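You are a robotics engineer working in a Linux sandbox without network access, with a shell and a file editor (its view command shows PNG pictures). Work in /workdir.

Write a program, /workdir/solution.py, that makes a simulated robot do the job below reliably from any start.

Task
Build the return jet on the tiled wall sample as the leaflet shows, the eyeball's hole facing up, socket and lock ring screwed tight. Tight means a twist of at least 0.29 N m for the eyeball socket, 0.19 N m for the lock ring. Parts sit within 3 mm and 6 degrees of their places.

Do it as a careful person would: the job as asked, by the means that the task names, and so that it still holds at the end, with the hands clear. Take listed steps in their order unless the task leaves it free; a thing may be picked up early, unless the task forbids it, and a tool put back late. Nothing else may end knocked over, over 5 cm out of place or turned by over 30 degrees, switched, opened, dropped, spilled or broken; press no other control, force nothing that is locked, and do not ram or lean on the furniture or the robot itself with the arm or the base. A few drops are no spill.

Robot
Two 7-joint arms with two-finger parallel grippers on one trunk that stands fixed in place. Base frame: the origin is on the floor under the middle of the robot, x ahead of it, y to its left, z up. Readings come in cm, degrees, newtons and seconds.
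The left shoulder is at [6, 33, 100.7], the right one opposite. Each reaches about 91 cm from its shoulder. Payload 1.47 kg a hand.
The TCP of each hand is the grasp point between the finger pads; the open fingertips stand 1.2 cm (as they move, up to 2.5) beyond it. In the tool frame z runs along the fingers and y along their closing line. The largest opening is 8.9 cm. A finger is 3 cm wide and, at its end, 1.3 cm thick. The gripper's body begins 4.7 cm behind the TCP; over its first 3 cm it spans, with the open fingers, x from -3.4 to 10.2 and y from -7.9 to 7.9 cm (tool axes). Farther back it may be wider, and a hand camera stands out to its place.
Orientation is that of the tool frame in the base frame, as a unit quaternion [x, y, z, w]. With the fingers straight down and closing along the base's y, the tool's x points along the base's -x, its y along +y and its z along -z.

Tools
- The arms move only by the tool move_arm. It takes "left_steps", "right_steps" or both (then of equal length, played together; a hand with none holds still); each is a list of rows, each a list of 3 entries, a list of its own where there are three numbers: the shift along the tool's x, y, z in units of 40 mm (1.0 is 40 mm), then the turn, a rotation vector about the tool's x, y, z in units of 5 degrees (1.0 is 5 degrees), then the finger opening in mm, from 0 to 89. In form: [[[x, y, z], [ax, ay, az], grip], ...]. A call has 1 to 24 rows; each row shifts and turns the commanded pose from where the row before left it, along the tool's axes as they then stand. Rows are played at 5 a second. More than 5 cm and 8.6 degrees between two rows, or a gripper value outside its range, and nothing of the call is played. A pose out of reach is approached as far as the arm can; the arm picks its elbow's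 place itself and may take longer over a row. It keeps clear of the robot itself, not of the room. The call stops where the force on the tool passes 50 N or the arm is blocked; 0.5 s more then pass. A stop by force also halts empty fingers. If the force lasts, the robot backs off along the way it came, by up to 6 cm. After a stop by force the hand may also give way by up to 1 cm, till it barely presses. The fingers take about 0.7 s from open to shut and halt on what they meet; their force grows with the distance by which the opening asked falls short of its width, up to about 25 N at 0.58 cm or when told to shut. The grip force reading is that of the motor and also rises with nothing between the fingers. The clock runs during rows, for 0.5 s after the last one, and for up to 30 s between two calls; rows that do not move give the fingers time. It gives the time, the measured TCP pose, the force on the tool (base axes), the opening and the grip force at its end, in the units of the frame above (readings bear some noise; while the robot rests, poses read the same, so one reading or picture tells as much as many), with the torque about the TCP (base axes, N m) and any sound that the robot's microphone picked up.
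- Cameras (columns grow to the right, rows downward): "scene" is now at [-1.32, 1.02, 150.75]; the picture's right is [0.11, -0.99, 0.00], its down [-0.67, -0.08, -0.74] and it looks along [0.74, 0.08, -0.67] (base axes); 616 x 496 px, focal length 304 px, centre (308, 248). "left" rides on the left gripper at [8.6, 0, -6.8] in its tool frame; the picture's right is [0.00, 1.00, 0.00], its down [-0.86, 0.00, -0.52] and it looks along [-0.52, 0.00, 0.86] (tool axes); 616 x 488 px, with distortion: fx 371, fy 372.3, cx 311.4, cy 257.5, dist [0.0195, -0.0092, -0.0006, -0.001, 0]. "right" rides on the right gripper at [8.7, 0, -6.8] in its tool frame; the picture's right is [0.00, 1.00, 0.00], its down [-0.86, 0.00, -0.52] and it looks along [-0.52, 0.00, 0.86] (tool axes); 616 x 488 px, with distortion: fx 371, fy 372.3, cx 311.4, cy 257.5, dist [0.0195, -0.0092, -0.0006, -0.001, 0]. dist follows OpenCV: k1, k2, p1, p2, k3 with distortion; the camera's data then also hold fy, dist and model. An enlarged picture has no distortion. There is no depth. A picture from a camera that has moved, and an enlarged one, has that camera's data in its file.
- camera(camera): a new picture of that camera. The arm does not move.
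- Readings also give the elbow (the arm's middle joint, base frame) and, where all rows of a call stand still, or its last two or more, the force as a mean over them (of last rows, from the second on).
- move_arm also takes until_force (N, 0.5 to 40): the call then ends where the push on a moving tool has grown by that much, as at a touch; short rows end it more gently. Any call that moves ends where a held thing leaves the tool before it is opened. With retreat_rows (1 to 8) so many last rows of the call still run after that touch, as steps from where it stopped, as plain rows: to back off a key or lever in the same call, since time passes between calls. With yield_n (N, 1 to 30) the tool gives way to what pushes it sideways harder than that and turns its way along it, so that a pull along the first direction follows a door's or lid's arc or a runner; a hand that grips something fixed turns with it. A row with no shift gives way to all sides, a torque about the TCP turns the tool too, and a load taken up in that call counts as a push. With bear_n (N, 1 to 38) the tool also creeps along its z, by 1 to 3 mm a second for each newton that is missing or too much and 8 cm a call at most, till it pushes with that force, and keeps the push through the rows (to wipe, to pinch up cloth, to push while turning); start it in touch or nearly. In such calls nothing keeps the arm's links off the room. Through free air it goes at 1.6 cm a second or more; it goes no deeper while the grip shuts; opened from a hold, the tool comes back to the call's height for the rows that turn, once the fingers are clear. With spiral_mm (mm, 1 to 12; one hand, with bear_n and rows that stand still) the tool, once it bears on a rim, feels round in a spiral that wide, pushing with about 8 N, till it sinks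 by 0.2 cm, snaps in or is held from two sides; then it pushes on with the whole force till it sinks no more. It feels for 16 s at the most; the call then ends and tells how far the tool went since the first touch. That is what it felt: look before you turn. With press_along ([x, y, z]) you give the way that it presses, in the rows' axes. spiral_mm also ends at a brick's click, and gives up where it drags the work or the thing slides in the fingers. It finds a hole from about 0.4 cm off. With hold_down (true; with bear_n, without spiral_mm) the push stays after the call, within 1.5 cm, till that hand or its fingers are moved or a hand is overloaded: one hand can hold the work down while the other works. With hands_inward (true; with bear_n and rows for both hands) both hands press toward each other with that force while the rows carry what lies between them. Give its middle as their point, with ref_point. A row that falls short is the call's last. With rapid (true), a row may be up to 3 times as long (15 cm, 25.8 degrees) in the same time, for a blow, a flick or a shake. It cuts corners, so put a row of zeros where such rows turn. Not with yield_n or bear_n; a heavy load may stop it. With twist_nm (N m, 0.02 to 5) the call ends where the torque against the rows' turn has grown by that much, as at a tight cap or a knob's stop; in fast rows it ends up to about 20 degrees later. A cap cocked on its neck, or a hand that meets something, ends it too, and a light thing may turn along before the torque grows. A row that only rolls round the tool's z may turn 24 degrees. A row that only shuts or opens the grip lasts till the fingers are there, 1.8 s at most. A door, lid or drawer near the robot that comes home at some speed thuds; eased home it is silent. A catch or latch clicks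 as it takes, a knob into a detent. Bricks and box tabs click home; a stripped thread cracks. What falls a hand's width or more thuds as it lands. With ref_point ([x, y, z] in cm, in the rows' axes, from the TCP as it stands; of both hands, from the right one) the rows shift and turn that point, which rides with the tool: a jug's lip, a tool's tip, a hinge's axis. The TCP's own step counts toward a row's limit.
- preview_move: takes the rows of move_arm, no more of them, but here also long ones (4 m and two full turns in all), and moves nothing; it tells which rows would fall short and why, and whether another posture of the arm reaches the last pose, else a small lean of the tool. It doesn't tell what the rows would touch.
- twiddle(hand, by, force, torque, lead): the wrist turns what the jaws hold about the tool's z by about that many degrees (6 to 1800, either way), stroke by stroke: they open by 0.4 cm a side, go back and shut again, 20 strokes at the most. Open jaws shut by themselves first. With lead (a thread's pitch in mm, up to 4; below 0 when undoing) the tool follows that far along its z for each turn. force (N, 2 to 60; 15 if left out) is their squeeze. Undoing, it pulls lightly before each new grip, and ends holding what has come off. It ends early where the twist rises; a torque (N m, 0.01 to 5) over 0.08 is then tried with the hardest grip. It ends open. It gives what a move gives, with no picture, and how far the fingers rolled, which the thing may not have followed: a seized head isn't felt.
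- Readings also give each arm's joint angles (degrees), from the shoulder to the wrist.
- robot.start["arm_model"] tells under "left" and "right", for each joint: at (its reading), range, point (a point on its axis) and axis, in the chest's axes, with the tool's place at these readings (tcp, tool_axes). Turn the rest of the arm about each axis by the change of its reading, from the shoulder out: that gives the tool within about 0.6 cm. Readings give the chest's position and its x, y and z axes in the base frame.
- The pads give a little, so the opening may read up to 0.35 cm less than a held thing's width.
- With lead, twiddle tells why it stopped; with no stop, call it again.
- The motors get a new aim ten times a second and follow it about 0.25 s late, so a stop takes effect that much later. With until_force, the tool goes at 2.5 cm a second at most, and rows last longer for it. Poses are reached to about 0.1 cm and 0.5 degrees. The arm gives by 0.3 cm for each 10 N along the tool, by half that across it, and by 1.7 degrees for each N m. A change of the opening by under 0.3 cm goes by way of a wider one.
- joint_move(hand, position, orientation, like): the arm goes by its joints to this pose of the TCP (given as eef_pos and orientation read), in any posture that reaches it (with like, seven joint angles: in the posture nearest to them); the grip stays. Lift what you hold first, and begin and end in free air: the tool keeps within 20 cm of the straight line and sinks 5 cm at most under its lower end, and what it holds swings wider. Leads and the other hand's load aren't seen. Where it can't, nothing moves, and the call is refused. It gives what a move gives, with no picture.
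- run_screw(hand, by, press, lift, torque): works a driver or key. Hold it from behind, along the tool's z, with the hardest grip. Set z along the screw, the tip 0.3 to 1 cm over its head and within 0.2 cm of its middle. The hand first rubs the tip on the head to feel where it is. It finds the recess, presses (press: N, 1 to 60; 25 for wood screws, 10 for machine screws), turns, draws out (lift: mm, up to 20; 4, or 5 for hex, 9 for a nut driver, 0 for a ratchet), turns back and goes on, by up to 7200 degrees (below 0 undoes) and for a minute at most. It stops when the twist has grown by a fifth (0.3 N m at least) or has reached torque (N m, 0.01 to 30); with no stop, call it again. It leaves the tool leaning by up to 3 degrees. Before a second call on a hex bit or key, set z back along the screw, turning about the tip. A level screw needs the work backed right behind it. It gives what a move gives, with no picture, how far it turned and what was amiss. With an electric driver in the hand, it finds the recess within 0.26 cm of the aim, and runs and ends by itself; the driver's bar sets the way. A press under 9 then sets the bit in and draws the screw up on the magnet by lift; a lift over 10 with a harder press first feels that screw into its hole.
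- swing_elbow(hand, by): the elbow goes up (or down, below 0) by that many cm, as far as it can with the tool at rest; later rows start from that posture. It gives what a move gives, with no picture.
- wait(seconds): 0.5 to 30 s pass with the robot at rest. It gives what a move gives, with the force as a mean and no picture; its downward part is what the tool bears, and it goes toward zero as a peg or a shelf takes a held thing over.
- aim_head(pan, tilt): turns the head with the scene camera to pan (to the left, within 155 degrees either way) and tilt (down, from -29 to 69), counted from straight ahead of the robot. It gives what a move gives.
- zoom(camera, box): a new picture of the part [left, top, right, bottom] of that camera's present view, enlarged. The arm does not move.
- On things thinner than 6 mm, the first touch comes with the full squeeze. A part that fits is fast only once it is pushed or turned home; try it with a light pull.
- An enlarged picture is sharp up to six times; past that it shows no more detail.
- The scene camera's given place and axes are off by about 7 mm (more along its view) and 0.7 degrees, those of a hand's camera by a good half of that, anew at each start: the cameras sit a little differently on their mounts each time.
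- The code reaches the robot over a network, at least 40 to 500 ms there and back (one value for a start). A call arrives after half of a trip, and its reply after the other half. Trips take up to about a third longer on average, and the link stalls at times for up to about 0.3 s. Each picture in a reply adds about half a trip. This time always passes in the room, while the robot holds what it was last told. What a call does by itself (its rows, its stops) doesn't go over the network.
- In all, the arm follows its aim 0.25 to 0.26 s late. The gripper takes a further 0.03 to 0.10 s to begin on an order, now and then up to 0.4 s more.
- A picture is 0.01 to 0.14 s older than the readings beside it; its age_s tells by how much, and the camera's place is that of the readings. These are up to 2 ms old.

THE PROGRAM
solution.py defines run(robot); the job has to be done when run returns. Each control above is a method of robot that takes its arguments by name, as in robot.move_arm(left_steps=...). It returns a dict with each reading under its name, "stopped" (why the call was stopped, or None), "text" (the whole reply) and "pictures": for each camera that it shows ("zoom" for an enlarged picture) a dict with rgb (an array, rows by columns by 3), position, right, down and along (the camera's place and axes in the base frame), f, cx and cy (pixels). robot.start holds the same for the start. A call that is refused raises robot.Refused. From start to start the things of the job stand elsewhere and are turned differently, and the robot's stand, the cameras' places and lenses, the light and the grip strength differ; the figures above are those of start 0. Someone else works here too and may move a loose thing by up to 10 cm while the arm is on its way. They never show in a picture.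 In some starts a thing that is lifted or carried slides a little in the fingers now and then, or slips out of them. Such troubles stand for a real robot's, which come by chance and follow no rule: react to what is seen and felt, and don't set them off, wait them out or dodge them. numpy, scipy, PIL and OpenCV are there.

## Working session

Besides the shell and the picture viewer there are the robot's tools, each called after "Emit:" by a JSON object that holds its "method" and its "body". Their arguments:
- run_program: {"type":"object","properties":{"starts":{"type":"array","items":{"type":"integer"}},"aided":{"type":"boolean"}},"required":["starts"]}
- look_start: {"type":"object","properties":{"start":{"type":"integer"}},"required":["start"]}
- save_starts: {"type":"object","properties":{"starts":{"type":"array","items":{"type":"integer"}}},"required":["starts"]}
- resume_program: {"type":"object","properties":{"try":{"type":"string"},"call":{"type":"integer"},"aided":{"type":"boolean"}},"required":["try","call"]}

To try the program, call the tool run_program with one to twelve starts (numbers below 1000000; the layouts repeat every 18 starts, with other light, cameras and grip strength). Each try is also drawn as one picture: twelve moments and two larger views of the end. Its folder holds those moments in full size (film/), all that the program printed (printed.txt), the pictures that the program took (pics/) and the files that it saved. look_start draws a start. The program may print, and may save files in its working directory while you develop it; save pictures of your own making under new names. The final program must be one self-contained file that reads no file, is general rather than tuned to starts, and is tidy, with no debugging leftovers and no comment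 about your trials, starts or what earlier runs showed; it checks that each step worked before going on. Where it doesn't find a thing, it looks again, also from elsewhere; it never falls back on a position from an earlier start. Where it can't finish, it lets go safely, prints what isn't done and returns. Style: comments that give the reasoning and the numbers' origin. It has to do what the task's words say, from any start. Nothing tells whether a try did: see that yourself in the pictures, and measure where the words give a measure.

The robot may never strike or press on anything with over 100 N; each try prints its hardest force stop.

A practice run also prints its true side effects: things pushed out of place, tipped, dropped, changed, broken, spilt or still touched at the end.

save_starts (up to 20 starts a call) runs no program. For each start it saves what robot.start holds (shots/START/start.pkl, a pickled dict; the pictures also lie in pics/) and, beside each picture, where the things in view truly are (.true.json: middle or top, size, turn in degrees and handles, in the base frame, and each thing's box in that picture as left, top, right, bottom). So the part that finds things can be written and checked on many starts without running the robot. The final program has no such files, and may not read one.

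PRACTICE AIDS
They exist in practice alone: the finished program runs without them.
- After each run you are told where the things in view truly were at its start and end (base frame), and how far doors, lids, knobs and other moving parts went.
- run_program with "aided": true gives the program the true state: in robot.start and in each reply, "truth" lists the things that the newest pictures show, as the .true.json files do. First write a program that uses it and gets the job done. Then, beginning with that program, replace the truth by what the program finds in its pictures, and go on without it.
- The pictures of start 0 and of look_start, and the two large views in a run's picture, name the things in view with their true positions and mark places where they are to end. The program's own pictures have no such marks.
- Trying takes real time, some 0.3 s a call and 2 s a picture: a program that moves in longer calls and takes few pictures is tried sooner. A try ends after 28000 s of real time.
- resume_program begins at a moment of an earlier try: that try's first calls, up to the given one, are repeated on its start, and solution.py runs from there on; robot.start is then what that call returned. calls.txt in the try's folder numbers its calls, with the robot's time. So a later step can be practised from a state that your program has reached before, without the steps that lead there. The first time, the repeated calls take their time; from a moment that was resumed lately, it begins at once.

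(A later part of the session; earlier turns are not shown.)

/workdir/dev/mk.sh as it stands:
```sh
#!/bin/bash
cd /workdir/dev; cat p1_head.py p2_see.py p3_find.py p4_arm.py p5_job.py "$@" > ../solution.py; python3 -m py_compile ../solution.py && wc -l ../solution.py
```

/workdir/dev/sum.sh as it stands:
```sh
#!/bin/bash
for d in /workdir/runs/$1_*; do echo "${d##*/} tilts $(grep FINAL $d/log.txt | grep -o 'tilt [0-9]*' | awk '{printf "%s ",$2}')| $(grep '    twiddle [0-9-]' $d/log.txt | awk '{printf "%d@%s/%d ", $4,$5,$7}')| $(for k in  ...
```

```bash
cd /workdir/dev; ./sum.sh 059 | cut -c1-200; grep -c "blocked" ../runs/059*/log.txt | tr '\n' ' '; grep -c "elbow swing" ../runs/059*/log.txt | tr '\n' ' '; ./mk.sh; awk 'length>120{print FNR": "length}' ../solution.py; cp ../solution.py bak/solution_final_b.py; md5sum ../solution.py
```

```text
059_start2004 tilts 0 0 0 2 0 | 945@0.1/774 200@0.1/0 50@0.45/1 50@0.45/1 769@0.1/532 237@0.1/0 50@0.34/1 50@0.34/2 | 1 0 2 0 
059_start2005 tilts 0 0 0 3 0 | 979@0.1/735 244@0.1/1 50@0.45/1 50@0.45/0 834@0.1/541 293@0.1/0 50@0.34/2 50@0.34/2 | 2 0 2 0 
059_start2006 tilts 0 0 0 0 0 | 922@0.1/774 200@0.1/0 50@0.45/1 50@0.45/1 717@0.1/541 200@0.1/1 50@0.34/1 50@0.34/1 -180@0.7/-180 375@0.1/135 240@0.1/0 50@0.34/2 50@0.34/1 | 0 0 2 1 
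059_start2007 tilts 0 0 0 1 0 | 998@0.1/765 233@0.1/0 50@0.45/1 50@0.45/1 910@0.1/594 316@0.1/0 50@0.34/2 50@0.34/1 | 1 0 1 0 
059_start2008 tilts 0 0 0 3 0 | 988@0.1/781 207@0.1/0 50@0.45/1 50@0.45/1 824@0.1/531 293@0.1/0 50@0.34/2 50@0.34/2 | 2 0 2 0 
059_start2009 tilts 0 0 0 0 0 | 906@0.1/774 200@0.1/1 50@0.45/1 50@0.45/0 747@0.1/541 206@0.1/0 50@0.34/2 50@0.34/1 | 1 0 2 1 
059_start2010 tilts 0 0 0 0 0 | 926@0.1/774 200@0.1/0 50@0.45/1 50@0.45/1 806@0.1/541 265@0.1/0 50@0.34/1 50@0.34/1 | 1 0 2 1 
059_start2011 tilts 0 0 0 1 0 | 912@0.1/774 200@0.1/0 50@0.45/2 50@0.45/1 759@0.1/541 218@0.1/1 50@0.34/1 50@0.34/1 | 3 0 2 1 
../runs/059_start2004/log.txt:0 ../runs/059_start2005/log.txt:0 ../runs/059_start2006/log.txt:0 ../runs/059_start2007/log.txt:0 ../runs/059_start2008/log.txt:0 ../runs/059_start2009/log.txt:0 ../runs/059_start2010/log.txt:0 ../runs/059_start2011/log.txt:0 ../runs/059_start2004/log.txt:1 ../runs/059_start2005/log.txt:0 ../runs/059_start2006/log.txt:1 ../runs/059_start2007/log.txt:1 ../runs/059_start2008/log.txt:1 ../runs/059_start2009/log.txt:0 ../runs/059_start2010/log.txt:1 ../runs/059_start2011/log.txt:2 1475 ../solution.py
140f7778c3086c5635a441a40edbba30  ../solution.py
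```

Emit:
{"method": "run_program", "body": {"starts": [96,97,98,99,100,101,102,103,104,105,106,107]}}

```text
start 96: the program ran to its end; ended at 600 s after 252 calls; force stops 0; side effects: none; picture: runs/060_start96/film.png
truly, at the start (base frame, cm): rubber gasket middle [58.1, 18.7, 75.9], turned -88.0 degrees; face ring middle [81.9, 19.8, 74.5], turned -106.0 degrees; jet eyeball middle [69.7, -15.0, 75.4], turned -103.0 degrees; eyeball socket middle [59.8, -18.7, 76.2], turned -81.0 degrees; lock ring middle [69.8, -28.0, 75.1], turned -56.0 degrees; gasket rest middle [58.1, 18.7, 74.8], turned -88.0 degrees; tiled wall sample middle [65.5, 0.0, 76.5], turned -90.0 degrees
truly, at the end (base frame, cm): rubber gasket middle [65.5, -0.1, 78.5], turned -100.0 degrees; face ring middle [65.5, 0.0, 79.2], turned -126.0 degrees; jet eyeball middle [65.5, 0.0, 81.9], turned -92.0 degrees; eyeball socket middle [65.5, 0.0, 79.6], turned 67.0 degrees; lock ring middle [65.5, 0.0, 82.0], turned -63.0 degrees; gasket rest middle [58.1, 18.7, 74.8], turned -88.0 degrees
The rubber gasket is in place.
The face ring is in place.
The eyeball socket is in place and holds 0.45 N m.
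The jet eyeball is in place.
The lock ring is in place and holds 0.34 N m.
The eyeball's hole faces up, 0.7 degrees off.

start 97: the program ran to its end; ended at 554 s after 234 calls; force stops 0; side effects: none; picture: runs/060_start97/film.png
truly, at the start (base frame, cm): rubber gasket middle [58.6, 20.0, 75.9], turned -114.0 degrees; face ring middle [71.1, 24.8, 74.5], turned -86.0 degrees; jet eyeball middle [73.0, -15.7, 75.4], turned -84.0 degrees; eyeball socket middle [57.8, -22.1, 76.2], turned -103.0 degrees; lock ring middle [74.2, -24.5, 75.1], turned -125.0 degrees; gasket rest middle [58.6, 20.0, 74.8], turned -114.0 degrees; tiled wall sample middle [65.5, 0.0, 76.5], turned -90.0 degrees
truly, at the end (base frame, cm): rubber gasket middle [65.4, 0.1, 78.5], turned -128.0 degrees; face ring middle [65.4, 0.0, 79.2], turned -99.0 degrees; jet eyeball middle [65.5, 0.0, 82.0], turned -76.0 degrees; eyeball socket middle [65.5, 0.0, 79.6], turned 49.0 degrees; lock ring middle [65.5, 0.0, 82.0], turned 83.0 degrees; gasket rest middle [58.6, 20.0, 74.8], turned -114.0 degrees
The rubber gasket is in place.
Looking again: the face ring is not where it was.
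The face ring is in place.
The eyeball socket is in place and holds 0.45 N m.
The jet eyeball is in place.
The lock ring is in place and holds 0.34 N m.
The eyeball's hole faces up, 2.2 degrees off.

start 98: the program ran to its end; ended at 569 s after 221 calls; force stops 0; side effects: none; picture: runs/060_start98/film.png
truly, at the start (base frame, cm): rubber gasket middle [56.4, 22.3, 75.9], turned -87.0 degrees; face ring middle [74.6, 25.2, 74.5], turned -96.0 degrees; jet eyeball middle [65.8, -17.7, 75.4], turned -109.0 degrees; eyeball socket middle [56.7, -17.8, 76.2], turned -90.0 degrees; lock ring middle [69.9, -28.2, 75.1], turned -114.0 degrees; gasket rest middle [56.4, 22.3, 74.8], turned -87.0 degrees; tiled wall sample middle [65.5, 0.0, 76.5], turned -90.0 degrees
truly, at the end (base frame, cm): rubber gasket middle [65.5, -0.1, 78.5], turned -103.0 degrees; face ring middle [65.5, 0.0, 79.2], turned -118.0 degrees; jet eyeball middle [65.5, 0.0, 81.9], turned -101.0 degrees; eyeball socket middle [65.5, 0.0, 79.6], turned 56.0 degrees; lock ring middle [65.5, 0.0, 82.0], turned -120.0 degrees; gasket rest middle [56.4, 22.3, 74.8], turned -87.0 degrees
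The rubber gasket is in place.
The face ring is in place.
The eyeball socket is in place and holds 0.45 N m.
The jet eyeball is in place.
The lock ring is in place and holds 0.34 N m.
The eyeball's hole faces up, 0.6 degrees off.

start 99: the program ran to its end; ended at 623 s after 267 calls; force stops 0; side effects: none; picture: runs/060_start99/film.png
truly, at the start (base frame, cm): rubber gasket middle [57.0, 19.3, 75.9], turned -102.0 degrees; face ring middle [73.6, 23.8, 74.5], turned -128.0 degrees; jet eyeball middle [70.9, -23.5, 75.4], turned -63.0 degrees; eyeball socket middle [62.0, -21.5, 76.2], turned -117.0 degrees; lock ring middle [80.5, -17.1, 75.1], turned -78.0 degrees; gasket rest middle [57.0, 19.3, 74.8], turned -102.0 degrees; tiled wall sample middle [65.5, 0.0, 76.5], turned -90.0 degrees
truly, at the end (base frame, cm): rubber gasket middle [65.5, -0.1, 78.5], turned -117.0 degrees; face ring middle [65.5, 0.0, 79.2], turned -149.0 degrees; jet eyeball middle [65.5, 0.0, 81.9], turned -55.0 degrees; eyeball socket middle [65.5, 0.0, 79.6], turned 37.0 degrees; lock ring middle [65.5, 0.0, 82.0], turned -82.0 degrees; gasket rest middle [57.0, 19.3, 74.8], turned -102.0 degrees
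The rubber gasket is in place.
The face ring is in place.
The eyeball socket is in place and holds 0.45 N m.
Looking again: the jet eyeball is not where it was.
The jet eyeball is in place.
The lock ring is in place and holds 0.34 N m.
The eyeball's hole faces up, 3.2 degrees off.

start 100: the program ran to its end; ended at 581 s after 266 calls; force stops 0; side effects: none; picture: runs/060_start100/film.png
truly, at the start (base frame, cm): rubber gasket middle [63.6, 21.1, 75.9], turned -53.0 degrees; face ring middle [76.9, 20.2, 74.5], turned -95.0 degrees; jet eyeball middle [69.4, -24.2, 75.4], turned -102.0 degrees; eyeball socket middle [57.2, -20.9, 76.2], turned -122.0 degrees; lock ring middle [77.4, -22.7, 75.1], turned -76.0 degrees; gasket rest middle [63.6, 21.1, 74.8], turned -53.0 degrees; tiled wall sample middle [65.5, 0.0, 76.5], turned -90.0 degrees
truly, at the end (base frame, cm): rubber gasket middle [65.5, -0.1, 78.5], turned -71.0 degrees; face ring middle [65.5, 0.0, 79.2], turned -113.0 degrees; jet eyeball middle [65.5, 0.0, 81.9], turned -78.0 degrees; eyeball socket middle [65.5, 0.0, 79.6], turned 80.0 degrees; lock ring middle [65.5, 0.0, 82.0], turned -80.0 degrees; gasket rest middle [63.6, 21.1, 74.8], turned -53.0 degrees
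The rubber gasket is in place.
The face ring is in place.
Looking again: the eyeball socket is not where it was.
The eyeball socket is in place and holds 0.45 N m.
The jet eyeball is in place.
The lock ring is in place and holds 0.34 N m.
The eyeball's hole faces up, 0.0 degrees off.

start 101: the program ran to its end; ended at 539 s after 256 calls; force stops 0; side effects: none; picture: runs/060_start101/film.png
truly, at the start (base frame, cm): rubber gasket middle [58.1, 23.8, 75.9], turned -61.0 degrees; face ring middle [81.8, 20.2, 74.5], turned -78.0 degrees; jet eyeball middle [69.9, -19.7, 75.4], turned -87.0 degrees; eyeball socket middle [57.7, -23.5, 76.2], turned -63.0 degrees; lock ring middle [76.9, -23.1, 75.1], turned -94.0 degrees; gasket rest middle [58.1, 23.8, 74.8], turned -61.0 degrees; tiled wall sample middle [65.5, 0.0, 76.5], turned -90.0 degrees
truly, at the end (base frame, cm): rubber gasket middle [65.4, -0.2, 78.5], turned -77.0 degrees; face ring middle [65.5, 0.0, 79.2], turned -97.0 degrees; jet eyeball middle [65.5, 0.0, 81.9], turned -71.0 degrees; eyeball socket middle [65.5, 0.0, 79.6], turned 90.0 degrees; lock ring middle [65.5, 0.0, 82.0], turned -94.0 degrees; gasket rest middle [58.1, 23.8, 74.8], turned -61.0 degrees
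The rubber gasket is in place.
The face ring is in place.
The eyeball socket is in place and holds 0.45 N m.
The jet eyeball is in place.
The lock ring is in place and holds 0.34 N m.
The eyeball's hole faces up, 2.7 degrees off.

start 102: the program ran to its end; ended at 522 s after 232 calls; force stops 0; side effects: none; picture: runs/060_start102/film.png
truly, at the start (base frame, cm): rubber gasket middle [60.3, 21.0, 75.9], turned -84.0 degrees; face ring middle [83.9, 23.1, 74.5], turned -100.0 degrees; jet eyeball middle [67.9, -17.3, 75.4], turned -56.0 degrees; eyeball socket middle [59.9, -21.2, 76.2], turned -78.0 degrees; lock ring middle [75.4, -23.6, 75.1], turned -80.0 degrees; gasket rest middle [60.3, 21.0, 74.8], turned -84.0 degrees; tiled wall sample middle [65.5, 0.0, 76.5], turned -90.0 degrees
truly, at the end (base frame, cm): rubber gasket middle [65.5, 0.0, 78.5], turned -100.0 degrees; face ring middle [65.6, 0.0, 79.2], turned -121.0 degrees; jet eyeball middle [65.5, 0.0, 81.9], turned -43.0 degrees; eyeball socket middle [65.5, 0.0, 79.6], turned 74.0 degrees; lock ring middle [65.5, 0.0, 82.0], turned 122.0 degrees; gasket rest middle [60.3, 21.0, 74.8], turned -84.0 degrees
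The rubber gasket is in place.
The face ring is in place.
The eyeball socket is in place and holds 0.45 N m.
The jet eyeball is in place.
The lock ring is in place and holds 0.34 N m.
The eyeball's hole faces up, 1.3 degrees off.

start 103: the program ran to its end; ended at 143 s after 134 calls; force stops 0; side effects: none; picture: runs/060_start103/film.png
truly, at the start (base frame, cm): rubber gasket middle [63.4, 20.0, 75.9], turned -94.0 degrees; face ring middle [75.8, 26.5, 74.5], turned -102.0 degrees; jet eyeball middle [70.1, -25.7, 75.4], turned -100.0 degrees; eyeball socket middle [54.0, -18.4, 76.2], turned -108.0 degrees; lock ring middle [80.2, -20.6, 75.1], turned -88.0 degrees; gasket rest middle [63.4, 20.0, 74.8], turned -94.0 degrees; tiled wall sample middle [65.5, 0.0, 76.5], turned -90.0 degrees
truly, at the end (base frame, cm): rubber gasket middle [63.4, 20.0, 75.9], turned -94.0 degrees; face ring middle [75.8, 26.5, 74.5], turned -102.0 degrees; jet eyeball middle [70.1, -25.7, 75.4], turned -100.0 degrees; eyeball socket middle [54.0, -18.4, 76.2], turned -108.0 degrees; lock ring middle [80.2, -20.6, 75.1], turned -88.0 degrees; gasket rest middle [63.4, 20.0, 74.8], turned -94.0 degrees
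Looking again: the wall fitting is not to be seen.
Looking again: the wall fitting is not to be seen.
Looking again: the wall fitting is not to be seen.
Looking again: the wall fitting is not to be seen.
Giving up: the left hand cannot make out the wall fitting.
Not done: the rubber gasket.
Not done: the face ring.
Not done: the eyeball socket.
Not done: the jet eyeball.
Not done: the lock ring.

start 104: the program ran to its end; ended at 510 s after 229 calls; force stops 0; side effects: none; picture: runs/060_start104/film.png
truly, at the start (base frame, cm): rubber gasket middle [59.5, 19.7, 75.9], turned -118.0 degrees; face ring middle [77.9, 17.3, 74.5], turned -99.0 degrees; jet eyeball middle [63.5, -17.4, 75.4], turned -72.0 degrees; eyeball socket middle [54.1, -17.5, 76.2], turned -87.0 degrees; lock ring middle [71.2, -27.4, 75.1], turned -100.0 degrees; tiled wall sample middle [65.5, 0.0, 76.5], turned -90.0 degrees; gasket rest middle [59.5, 19.7, 74.8], turned -118.0 degrees
truly, at the end (base frame, cm): rubber gasket middle [65.5, -0.1, 78.5], turned -136.0 degrees; face ring middle [65.6, 0.1, 79.2], turned -115.0 degrees; jet eyeball middle [65.5, 0.0, 81.9], turned -56.0 degrees; eyeball socket middle [65.5, 0.0, 79.6], turned 58.0 degrees; lock ring middle [65.5, 0.0, 82.0], turned -105.0 degrees; gasket rest middle [59.5, 19.7, 74.8], turned -118.0 degrees
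The rubber gasket is in place.
The face ring is in place.
The eyeball socket is in place and holds 0.45 N m.
The jet eyeball is in place.
The lock ring is in place and holds 0.34 N m.
The eyeball's hole faces up, 1.7 degrees off.

start 105: the program ran to its end; ended at 526 s after 231 calls; force stops 0; side effects: none; picture: runs/060_start105/film.png
truly, at the start (base frame, cm): rubber gasket middle [57.5, 19.3, 75.9], turned -92.0 degrees; face ring middle [76.8, 20.8, 74.5], turned -84.0 degrees; jet eyeball middle [67.0, -15.5, 75.4], turned -114.0 degrees; eyeball socket middle [56.8, -18.4, 76.2], turned -96.0 degrees; lock ring middle [73.6, -24.2, 75.1], turned -97.0 degrees; tiled wall sample middle [65.5, 0.0, 76.5], turned -90.0 degrees; gasket rest middle [57.5, 19.3, 74.8], turned -92.0 degrees
truly, at the end (base frame, cm): rubber gasket middle [65.4, 0.0, 78.5], turned -106.0 degrees; face ring middle [65.5, 0.0, 79.2], turned -103.0 degrees; jet eyeball middle [65.4, 0.0, 81.9], turned -106.0 degrees; eyeball socket middle [65.4, 0.0, 79.6], turned 51.0 degrees; lock ring middle [65.4, 0.0, 82.0], turned 170.0 degrees; gasket rest middle [57.5, 19.3, 74.8], turned -92.0 degrees
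The rubber gasket is in place.
The face ring is in place.
The eyeball socket is in place and holds 0.45 N m.
The jet eyeball is in place.
The lock ring is in place and holds 0.34 N m.
The eyeball's hole faces up, 1.5 degrees off.

start 106: the program ran to its end; ended at 528 s after 232 calls; force stops 0; side effects: none; picture: runs/060_start106/film.png
truly, at the start (base frame, cm): rubber gasket middle [60.6, 21.2, 75.9], turned -100.0 degrees; face ring middle [75.6, 27.7, 74.5], turned -85.0 degrees; jet eyeball middle [68.6, -17.7, 75.4], turned -114.0 degrees; eyeball socket middle [57.9, -17.6, 76.2], turned -100.0 degrees; lock ring middle [73.6, -25.8, 75.1], turned -83.0 degrees; gasket rest middle [60.6, 21.2, 74.8], turned -100.0 degrees; tiled wall sample middle [65.5, 0.0, 76.5], turned -90.0 degrees
truly, at the end (base frame, cm): rubber gasket middle [65.5, 0.0, 78.5], turned -112.0 degrees; face ring middle [65.4, -0.1, 79.2], turned -109.0 degrees; jet eyeball middle [65.5, 0.0, 81.9], turned -109.0 degrees; eyeball socket middle [65.5, 0.0, 79.6], turned 48.0 degrees; lock ring middle [65.5, 0.0, 82.0], turned -177.0 degrees; gasket rest middle [60.6, 21.3, 74.8], turned -100.0 degrees
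The rubber gasket is in place.
The face ring is in place.
The eyeball socket is in place and holds 0.45 N m.
The jet eyeball is in place.
The lock ring is in place and holds 0.34 N m.
The eyeball's hole faces up, 0.3 degrees off.

start 107: the program ran to its end; ended at 539 s after 223 calls; force stops 0; side effects: none; picture: runs/060_start107/film.png
truly, at the start (base frame, cm): rubber gasket middle [61.4, 23.4, 75.9], turned -95.0 degrees; face ring middle [74.7, 21.4, 74.5], turned -110.0 degrees; jet eyeball middle [67.3, -17.4, 75.4], turned -107.0 degrees; eyeball socket middle [53.7, -21.9, 76.2], turned -96.0 degrees; lock ring middle [71.4, -28.2, 75.1], turned -106.0 degrees; gasket rest middle [61.4, 23.4, 74.8], turned -95.0 degrees; tiled wall sample middle [65.5, 0.0, 76.5], turned -90.0 degrees
truly, at the end (base frame, cm): rubber gasket middle [65.4, 0.1, 78.5], turned -115.0 degrees; face ring middle [65.4, 0.0, 79.2], turned -129.0 degrees; jet eyeball middle [65.5, 0.0, 81.9], turned -95.0 degrees; eyeball socket middle [65.5, 0.0, 79.6], turned 62.0 degrees; lock ring middle [65.5, 0.0, 82.0], turned -111.0 degrees; gasket rest middle [61.4, 23.4, 74.8], turned -95.0 degrees
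The rubber gasket is in place.
The face ring is in place.
The eyeball socket is in place and holds 0.45 N m.
The jet eyeball is in place.
The lock ring is in place and holds 0.34 N m.
The eyeball's hole faces up, 0.1 degrees off.
```

```bash
cd /workdir; md5sum solution.py; ls runs/060_start103/ runs/060_start103/pics | head -80; cat runs/060_start103/printed.txt | head -40; cat runs/060_start103/calls.txt | head -60
```

```text
140f7778c3086c5635a441a40edbba30  solution.py
runs/060_start103/:
calls.txt
film
film.png
pics
printed.txt
solution.py

runs/060_start103/pics:
000_left.json
000_left.png
000_right.json
000_right.png
000_scene.json
000_scene.png
007_scene.json
007_scene.png
009_zoom.json
009_zoom.png
011_zoom.json
011_zoom.png
015_zoom.json
015_zoom.png
019_zoom.json
019_zoom.png
023_zoom.json
023_zoom.png
029_zoom.json
029_zoom.png
030_zoom.json
030_zoom.png
031_zoom.json
031_zoom.png
033_zoom.json
033_zoom.png
034_zoom.json
034_zoom.png
040_zoom.json
040_zoom.png
045_scene.json
045_scene.png
048_zoom.json
048_zoom.png
051_scene.json
051_scene.png
053_zoom.json
053_zoom.png
055_scene.json
055_scene.png
057_zoom.json
057_zoom.png
059_scene.json
059_scene.png
061_zoom.json
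061_zoom.png
063_scene.json
063_scene.png
065_zoom.json
065_zoom.png
067_zoom.json
067_zoom.png
072_scene.json
072_scene.png
075_zoom.json
075_zoom.png
078_scene.json
078_scene.png
080_zoom.json
080_zoom.png
082_scene.json
082_scene.png
084_zoom.json
084_zoom.png
086_scene.json
086_scene.png
088_zoom.json
088_zoom.png
090_scene.json
090_scene.png
092_zoom.json
Looking again: the wall fitting is not to be seen.
Looking again: the wall fitting is not to be seen.
Looking again: the wall fitting is not to be seen.
Looking again: the wall fitting is not to be seen.
Giving up: the left hand cannot make out the wall fitting.
Not done: the rubber gasket.
Not done: the face ring.
Not done: the eyeball socket.
Not done: the jet eyeball.
Not done: the lock ring.
1 1.0 s move_arm
2 4.5 s joint_move
3 5.3 s move_arm
4 9.0 s joint_move
5 10.1 s aim_head
6 10.1 s camera
7 13.0 s move_arm
8 13.1 s zoom
9 15.0 s move_arm
10 15.1 s zoom
11 19.4 s move_arm
12 20.3 s move_arm
13 20.4 s zoom
14 26.0 s move_arm
15 26.8 s move_arm
16 26.8 s zoom
17 30.1 s move_arm
18 31.4 s move_arm
19 31.4 s zoom
20 34.6 s move_arm
21 35.6 s move_arm
22 38.7 s move_arm
23 40.3 s move_arm
24 40.3 s zoom
25 40.8 s zoom
26 43.9 s zoom
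27 44.4 s zoom
28 44.9 s zoom
29 47.3 s move_arm
30 48.1 s move_arm
31 50.8 s move_arm
32 51.6 s move_arm
33 51.7 s zoom
34 54.6 s move_arm
35 55.4 s move_arm
36 56.4 s aim_head
37 56.5 s camera
38 59.9 s move_arm
39 61.4 s move_arm
40 61.5 s zoom
41 63.0 s aim_head
42 63.1 s camera
43 64.0 s move_arm
44 64.0 s zoom
45 65.9 s aim_head
46 66.0 s camera
47 66.8 s move_arm
48 66.9 s zoom
49 68.5 s aim_head
50 68.5 s camera
51 69.5 s move_arm
52 69.5 s zoom
53 71.3 s aim_head
54 71.3 s camera
55 72.3 s move_arm
56 72.4 s zoom
57 73.5 s move_arm
58 73.6 s zoom
59 76.4 s move_arm
60 77.2 s move_arm
```

```bash
cd /workdir; wc -l solution.py; sed -n 1,420p solution.py
```

```text
1475 solution.py
"""Build the return jet: gasket, face ring, socket, eyeball, lock ring, in the leaflet's order.

Every part is a body of revolution, so each is found by fitting its turned outline to the
edges in an enlarged picture.  Lengths are in cm, angles in degrees, all in the base frame.
"""
from collections import namedtuple
from contextlib import suppress
from itertools import dropwhile, product, repeat

import cv2
import numpy as np
from scipy.optimize import least_squares
from scipy.spatial.transform import Rotation

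UP = np.array([0.0, 0.0, 1.0])


class Trouble(Exception):
    """A step did not work and is worth another try; the text says what was seen or felt."""


class Short(Trouble):
    """The arm fell short of a pose."""


class Lost(Exception):
    """The job cannot be finished."""


# ---------------------------------------------------------------- geometry

def unit(v):
    v = np.asarray(v, float)
    return v / np.maximum(np.linalg.norm(v, axis=-1, keepdims=True), 1e-12)


def rot(vector):
    return Rotation.from_rotvec(np.asarray(vector, float), degrees=True).as_matrix()


def rotvec(matrix):
    return Rotation.from_matrix(matrix).as_rotvec(degrees=True)


def angle(a, b):
    return float(np.degrees(np.arccos(np.clip(unit(a) @ unit(b), -1, 1))))


def swing(a, b):
    """Rotation vector of the shortest turn that takes direction a to b."""
    normal = np.cross(a, b)
    if np.linalg.norm(normal) < 1e-9:
        normal = np.cross(a, [0.6, 0.8, 0.0])
    return unit(normal) * angle(a, b)


def heading(degrees):
    return np.array([np.cos(np.radians(degrees)), np.sin(np.radians(degrees)), 0.0])


def bearing(v):
    return float(np.degrees(np.arctan2(v[1], v[0])))


def wrap(degrees):
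    return (degrees + 180) % 360 - 180


def apart(a, b):
    """Horizontal distance."""
    return float(np.hypot(a[0] - b[0], a[1] - b[1]))


# Where a part is: the middle of its underside, and the direction of its top.
Pose = namedtuple("Pose", "foot axis")


class Shape:
    """A body of revolution, given by its section as (radius, height) corners, anticlockwise.

    A corner with a third entry of 0 is rounded, fluted or threaded: a clean line only from the side.
    """

    CELL = 0.02

    def __init__(self, name, colour, section):
        self.name, self.colour = name, colour
        self.section = np.array([corner[:2] for corner in section], float)
        self.sharp = np.array([len(corner) == 2 for corner in section])
        self.radius, self.height = self.section.max(axis=0)
        self.low = self.section[:, 1].min()
        cells = np.round((self.section - [0, self.low]) / self.CELL).astype(np.int32) + 4
        solid = np.zeros(cells.max(axis=0)[::-1] + 5, np.uint8)
        cv2.fillPoly(solid, [cells], 1)
        # Shrunk a little, so that a point on the surface does not hide itself.
        self.solid = cv2.erode(solid, np.ones((3, 3), np.uint8)).astype(bool)

    def middle(self, pose):
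        return pose.foot + pose.axis * self.height / 2

    def posed(self, middle, axis):
        return Pose(np.asarray(middle, float) - axis * self.height / 2, axis)

    def depth(self, axis):
        """How far the lowest point lies under the foot."""
        side = np.hypot(axis[0], axis[1])
        return float(np.max(self.section[:, 0] * side - self.section[:, 1] * axis[2]))

    def lowest(self, pose):
        return pose.foot[2] - self.depth(pose.axis)

    def highest(self, pose):
        return pose.foot[2] + self.depth(-pose.axis)

    def resting(self, xy, axis, level):
        """The pose with its middle over xy and its lowest point at that level."""
        return self.posed([xy[0], xy[1], level + self.depth(axis) + axis[2] * self.height / 2], axis)

    def hides(self, pose, points, eye):
        """Which of the points this body hides from the eye."""
        rays = unit(eye - points)
        nearest = np.einsum("ij,ij->i", self.middle(pose) - points, rays)
        span = np.hypot(self.radius, self.height)
        steps = np.maximum(nearest - span, 0.1)[:, None] + np.arange(0, 2 * span, 0.12)
        q = (points - pose.foot)[:, None] + rays[:, None] * steps[..., None]
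        z = q @ pose.axis
        r = np.sqrt(np.maximum((q * q).sum(axis=-1) - z * z, 0))
        rows = np.clip((z - self.low) / self.CELL + 4.5, 0, self.solid.shape[0] - 1).astype(int)
        columns = np.clip(r / self.CELL + 4.5, 0, self.solid.shape[1] - 1).astype(int)
        return self.solid[rows, columns].any(axis=1)

    def outline(self, pose, eye, spacing):
        """Points and tangents of the circles and silhouettes that face the eye."""
        frame = rot(swing(UP, pose.axis))
        ex, ey, ez = (eye - pose.foot) @ frame
        points, tangents = [], []
        for r, z in self.section[self.sharp | (abs(ez - self.height / 2) < 0.6 * np.hypot(ex, ey))]:
            phi = np.linspace(0, 2 * np.pi, int(2 * np.pi * r / spacing), endpoint=False)
            points.append(np.c_[r * np.cos(phi), r * np.sin(phi), z + 0 * phi])
            tangents.append(np.c_[-np.sin(phi), np.cos(phi), 0 * phi])
        for a, b in zip(self.section, np.roll(self.section, -1, axis=0)):
            dr, dz = unit(b - a)
            if dz < 0.2:
                continue
            # An outer cone is seen edge-on where its normal stands square to the line of sight.
            cosine = (dz * a[0] + dr * (ez - a[1])) / (dz * max(np.hypot(ex, ey), 1e-6))
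            if abs(cosine) < 1:
                count = max(1, round(np.linalg.norm(b - a) / spacing))
                r, z = (a + np.outer((np.arange(count) + 0.5) / count, b - a)).T
                for phi in np.arctan2(ey, ex) + np.arccos(cosine) * np.array([-1, 1]):
                    points.append(np.c_[r * np.cos(phi), r * np.sin(phi), z])
                    tangents.append(np.tile([dr * np.cos(phi), dr * np.sin(phi), dz], (count, 1)))
        return np.vstack(points) @ frame.T + pose.foot, np.vstack(tangents) @ frame.T

    def skin(self, pose):
        """Points spread over the surface, for checking its colour."""
        ends = np.roll(self.section, -1, axis=0)
        wide = np.linalg.norm(ends - self.section, axis=1) > 0.3
        r, z = ((self.section + ends) / 2)[wide].T[:, :, None]
        phi = np.radians(np.arange(0, 360, 20))
        local = np.stack([r * np.cos(phi), r * np.sin(phi), z + 0 * phi], axis=-1).reshape(-1, 3)
        return local @ rot(swing(UP, pose.axis)).T + pose.foot


class Ball(Shape):
    """The eyeball: a sphere with a bore, flattened alike at both ends."""

    def __init__(self, name, colour, radius, height, bore):
        limit = np.arcsin(height / 2 / radius)
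        arc = [(radius * np.cos(a), height / 2 + radius * np.sin(a), 0) for a in np.linspace(-limit, limit, 9)]
        super().__init__(name, colour, [(bore, 0), arc[0][:2], *arc[1:-1], arc[-1][:2], (bore, height)])

    def outline(self, pose, eye, spacing):
        points, tangents = super().outline(pose, eye, spacing)
        middle = self.middle(pose)
        flats = abs((points - middle) @ pose.axis) > self.height / 2 - 1e-6
        # A sphere's silhouette is a circle, slightly nearer to the eye than its middle.
        share = self.radius / np.linalg.norm(eye - middle)
        frame = rot(swing(UP, eye - middle))
        phi = np.linspace(0, 2 * np.pi, int(2 * np.pi * self.radius / spacing), endpoint=False)
        side = np.sqrt(1 - share ** 2)
        rim = self.radius * np.c_[side * np.cos(phi), side * np.sin(phi), share + 0 * phi] @ frame.T
        along = np.c_[-np.sin(phi), np.cos(phi), 0 * phi] @ frame.T
        there = abs(rim @ pose.axis) < self.height / 2
        return np.vstack([points[flats], middle + rim[there]]), np.vstack([tangents[flats], along[there]])


# Sections measured in close-ups from several sides.  The fitting's foot is the floor of its recess.
FITTING = Shape("wall fitting", "white", [
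    (2.42, -0.5, 0), (4.8, -0.5, 0), (4.8, 0.7), (4.57, 0.7), (4.29, 0.38), (4.29, 0, 0), (2.54, 0), (2.42, -0.13)])
GASKET = Shape("rubber gasket", "black", [(2.58, 0), (4.18, 0), (4.18, 0.32), (2.58, 0.32)])
FACE_RING = Shape("face ring", "navy", [(2.49, 0), (4.19, 0), (4.19, 0.71), (3.8, 1.02), (2.68, 1.02), (2.49, 0.81)])
SOCKET = Shape("eyeball socket", "white", [
    (1.21, 0), (2.13, 0, 0), (2.31, 0.28), (2.28, 2.43, 0), (2.85, 2.43, 0), (2.85, 3.5, 0), (2.33, 3.5, 0),
    (2.38, 4.24), (2.28, 4.38), (2.01, 4.38), (2.01, 4.11), (1.21, 2.99)])
EYEBALL = Ball("jet eyeball", "grey", radius=1.9, height=2.9, bore=0.89)
LOCK_RING = Shape("lock ring", "navy", [
    (2.43, 0), (2.83, 0), (2.85, 1.4), (2.6, 2.2), (1.71, 2.2), (1.71, 1.9, 0), (2.43, 1.5, 0)])


# ---------------------------------------------------------------- pictures and outline fitting

def tip_depth(gap):
    """How far the fingertips stand beyond the TCP: each swings on a 5.5 cm link (checked by touch)."""
    return np.sqrt(5.5 ** 2 - (gap / 2 - 0.9) ** 2) - 2.98


class View:
    """One picture with its camera.  mount corrects the camera's stated place: a shift and a turn
    in its own axes.  hand is (TCP, tool axes, opening) where fingers reach into the picture."""

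    def __init__(self, picture, mount=np.zeros(6), hand=None):
        self.rgb = np.asarray(picture["rgb"])
        self.size = np.array(self.rgb.shape[1::-1])
        self.f = picture["f"]
        self.centre = np.array([picture["cx"], picture["cy"]]) - 0.5
        self.stated = (np.asarray(picture["position"], float),
                       np.array([picture[k] for k in ("right", "down", "along")], float).T)
        self.hand = hand
        self.smooth = cv2.GaussianBlur(self.rgb.astype(np.float32), (0, 0), 1.0)
        self.remount(mount)

    def remount(self, mount):
        place, axes = self.stated
        self.eye, self.axes = place + axes @ mount[:3], axes @ rot(mount[3:])

    def project(self, points):
        q = (points - self.eye) @ self.axes
        return self.centre + self.f * q[..., :2] / np.maximum(q[..., 2:], 1e-3)

    def ray(self, pixel):
        return unit(self.axes @ np.append((np.asarray(pixel) - self.centre) / self.f, 1))

    def at_level(self, pixel, z):
        ray = self.ray(pixel)
        return self.eye + ray * (z - self.eye[2]) / ray[2]

    def scale(self, point):
        """Pixels to the cm at that point."""
        return self.f / max((point - self.eye) @ self.axes[:, 2], 1.0)

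    def sample(self, pixels):
        pixels = pixels.astype(np.float32)
        return cv2.remap(self.smooth, pixels[..., 0], pixels[..., 1], cv2.INTER_LINEAR,
                         borderMode=cv2.BORDER_REPLICATE)

    def sees(self, points, solids=()):
        """Which points are in the frame, behind neither a finger nor one of the (shape, pose) solids."""
        pixels = self.project(points)
        seen = ((pixels > 3) & (pixels < self.size - 4)).all(axis=1)
        if self.hand is not None:
            tcp, tool, gap = self.hand
            start, way = (points - tcp) @ tool, (self.eye - points) @ tool + 1e-9
            for side in (-1, 1):
                for length, thickness in ((0.0, 1.4), (3.0, 3.5)):
                    a = (np.array([-1.6, side * (gap / 2 - 0.05), -6]) - start) / way
                    b = (np.array([1.6, side * (gap / 2 + thickness), tip_depth(gap) + 0.1 - length]) - start) / way
                    seen &= np.minimum(a, b).max(axis=1) > np.minimum(np.maximum(a, b).min(axis=1), 1)
        for shape, pose in solids:
            if seen.any():
                seen[seen] = ~shape.hides(pose, points[seen], self.eye)
        return seen

    def outline(self, shape, pose, others=(), spacing=0.22):
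        """The visible outline: points in space, their pixels, and unit normals in the picture."""
        points, tangents = shape.outline(pose, self.eye, spacing)
        seen = self.sees(points, [(shape, pose), *others])
        points, tangents = points[seen], tangents[seen]
        pixels = self.project(points)
        along = unit(self.project(points + 0.01 * tangents) - pixels)
        return points, pixels, along[:, ::-1] * [1, -1]

    def skin(self, shape, pose, others=()):
        """Pixels spread over the visible surface."""
        points = shape.skin(pose)
        return self.project(points[self.sees(points, [(shape, pose), *others])])

    def edges(self, pixels, normals, reach):
        """For each pixel, the offset to the best edge across it within reach, and that edge's
        contrast in grey levels per pixel, less any contrast that runs the other way."""
        offsets = np.arange(-np.ceil(reach) - 1, np.ceil(reach) + 1.1, 0.5)
        line = pixels[:, None] + normals[:, None] * offsets[:, None]
        aside = normals[:, None, ::-1] * [1, -1]
        before, after = self.sample(line - aside), self.sample(line + aside)
        colours = (before + after) / 2
        slope = np.linalg.norm(colours[:, 2:] - colours[:, :-2], axis=-1)
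        a, b, c, offsets = slope[:, :-2], slope[:, 1:-1], slope[:, 2:], offsets[2:-2]
        contrast = np.where((b >= a) & (b >= c), b - np.linalg.norm(after - before, axis=-1)[:, 2:-2] / 2, 0)
        best = np.arange(len(pixels)), (np.sqrt(contrast.clip(0)) * np.exp(-(offsets / reach) ** 2)).argmax(axis=1)
        between = 0.25 * (a - c)[best] / np.minimum((a - 2 * b + c)[best], -1e-6)
        return offsets[best[1]] + between.clip(-0.25, 0.25), contrast[best]

    def edge_maps(self, shrink):
        """Edge strength across each of 12 directions in the shrunk picture, saturating at 1."""
        small = cv2.resize(self.smooth, None, fx=shrink, fy=shrink, interpolation=cv2.INTER_AREA)
        gx, gy = (cv2.Sobel(small, cv2.CV_32F, *d, scale=1 / 8) for d in ((1, 0), (0, 1)))
        across = [np.linalg.norm(gx * np.cos(a) + gy * np.sin(a), axis=-1) for a in np.arange(12) * np.pi / 12]
        clean = [np.maximum(across[k] - 2 * across[(k + 6) % 12], 0) for k in range(12)]
        return [cv2.GaussianBlur((m / (m + 5)).astype(np.float32), (0, 0), 0.8) for m in clean]


# match is the share of the visible outline that lies on an edge in the picture.  merit also counts
# its length: a pose that explains more edges is better, such as the face ring with its chamfers up.
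Fit = namedtuple("Fit", "pose match merit", defaults=(0.0, 0.0))
FAINT = 1.5     # grey levels per pixel; weaker edges are not told from the cameras' grain


def refine(view, shape, pose, others=(), level=None):
    """Pull the outline onto the nearest edges.  With level, the part stays upright at that height."""
    free = [0, 1] if level is not None else [0, 1, 2, 3, 4]
    scale = view.scale(shape.middle(pose))
    for reach in (0.16, 0.12, 0.08, 0.06, 0.04, 0.04):
        reach = max(reach * scale, 2.0)
        points, pixels, normals = view.outline(shape, pose, others)
        if len(points) < 25:
            return Fit(pose)
        offsets, contrast = view.edges(pixels, normals, reach)
        middle, frame = shape.middle(pose), rot(swing(UP, pose.axis))
        motions = [*np.eye(3), *(np.cross(frame[:, k], points - middle) * np.pi / 180 for k in (0, 1))]
        slopes = np.stack([((view.project(points + 0.01 * motions[k]) - pixels) * normals).sum(axis=1) * 100
                           for k in free], axis=1)
        step = np.zeros(5)
        for _ in range(5):
            weight = np.clip(contrast / (4 * FAINT), 0, 1) / (1 + (3 * (slopes @ step[free] - offsets) / reach) ** 2)
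            damping = np.diag(np.array([1, 1, 1, 0.01, 0.01])[free])
            step[free] = np.linalg.solve((slopes.T * weight) @ slopes + damping, (slopes.T * weight) @ offsets)
        pose = shape.posed(middle + step[:3], rot(frame[:, :2] @ step[3:]) @ pose.axis)
    on_edge = (contrast > FAINT) & (abs(slopes @ step[free] - offsets) < max(0.03 * scale, 1.0))
    return Fit(pose, float(on_edge.mean()), float(np.sum(on_edge - 0.4)))


def leanings(axis, *tilts):
    """The axis leant by each of the tilts, all round, some 25 degrees apart and six ways at least."""
    frame = rot(swing(UP, axis))
    return [frame @ rot(heading(way) * tilt) @ UP for tilt in tilts
            for way in np.linspace(0, 360, max(6, round(15 * np.sin(np.radians(tilt)))), endpoint=False)]


def fits(view, shape, guesses, slack, others=(), upright=False, coloured=None):
    """Slide each guessed pose up to slack cm over the picture, then refine the best few.
    coloured marks the pixels that have the part's colour, which tells it from clutter."""
    scale = view.scale(shape.middle(guesses[0]))
    shrink = min(1.0, 13 / scale)
    border = int(slack * scale * shrink) + 2
    maps = [np.pad(m, border) for m in view.edge_maps(shrink)]
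    if coloured is not None:
        coloured = np.pad(cv2.resize(np.float32(coloured), None, fx=shrink, fy=shrink), border)

    def slide(guess, reach):
        margin = int(reach * scale * shrink) + 1

        def sum_round(pixels, images):
            corners = np.round((pixels + 0.5) * shrink - 0.5).astype(int) + border - margin
            return sum(image[v:v + 2 * margin + 1, u:u + 2 * margin + 1] for (u, v), image in zip(corners, images))

        _, pixels, normals = view.outline(shape, guess, others, spacing=0.35)
        if len(pixels) < 15:
            return 0.0, guess
        bins = np.round(np.arctan2(normals[:, 1], normals[:, 0]) * 12 / np.pi).astype(int) % 12
        total = sum_round(pixels, [maps[k] for k in bins]) / (len(pixels) + 20)
        if coloured is not None:
            skin = view.skin(shape, guess, others)
            total *= 0.1 + sum_round(skin, repeat(coloured)) / (len(skin) + 2)
        v, u = np.unravel_index(total.argmax(), total.shape)
        middle = shape.middle(guess)
        pixel = view.project(middle) + (np.array([u, v]) - margin) / shrink
        if upright or reach > 1.5:
            middle = view.at_level(pixel, middle[2])
        else:
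            middle = view.eye + view.ray(pixel) * np.linalg.norm(middle - view.eye)
        return total.max(), shape.posed(middle, guess.axis)

    def climb(pose):
        """Guesses from all round are up to 17 degrees off, too far for refining: close in first."""
        for tilt in (12, 8, 4):
            middle = shape.middle(pose)
            near = [shape.posed(middle, axis) for axis in (pose.axis, *leanings(pose.axis, tilt))]
            near += [Pose(pose.foot + (middle - view.eye) * tilt * k / 300, pose.axis) for k in (-1, 1)]
            pose = max((slide(guess, min(slack, 0.6)) for guess in near), key=lambda entry: entry[0])[1]
        return pose

    ranked = [pose for _, pose in sorted((slide(guess, slack) for guess in guesses), key=lambda entry: -entry[0])]
    best = map(climb, ranked[:6]) if len(ranked) > 30 else ranked[:3]
    return [refine(view, shape, pose, others, pose.foot[2] if upright else None) for pose in best]


def fit(*arguments, **options):
    return max(fits(*arguments, **options), key=lambda found: found.match)


def sighting(view, pose):
    """The fitting's clear edges in a view: (view, points on the fitting, their pixels, normals)."""
    points, pixels, normals = view.outline(FITTING, pose)
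    offsets, contrast = view.edges(pixels, normals, 2.0)
    good = contrast > 2 * FAINT
    local = (points - pose.foot) @ rot(swing(UP, pose.axis))
    return view, local[good], (pixels + normals * offsets[:, None])[good], normals[good]


def calibrate(sightings, foot, felt):
    """Camera mount and the fitting's foot that agree with all sightings of it.

    The hand is turned and leant between them, which tells a shift of the camera from a shift of
    the fitting.  felt says that the foot's height is known by touch.  Returns the mount, the foot
    and the median distance of outline from edge.
    """
    def misses(x):
        out = []
        for view, local, edges, normals in sightings:
            view.remount(x[:6])
            out.append(((view.project(local + x[6:]) - edges) * normals).sum(axis=1) / view.scale(foot))
        return np.concatenate(out)

    def errors(x):
        # The arm's own error of about 0.03 cm is common to the some 300 edges of a view, so each
        # counts as if good to 0.3; the mounts are said to be off by about 0.4 cm and degrees.
        return np.r_[misses(x) / 0.3, x[:6] / 0.4, (x[8] - foot[2]) / (0.01 if felt else 10)]

    x = least_squares(errors, np.r_[np.zeros(6), foot]).x
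    return x[:6], x[6:], float(np.median(abs(misses(x))))
```

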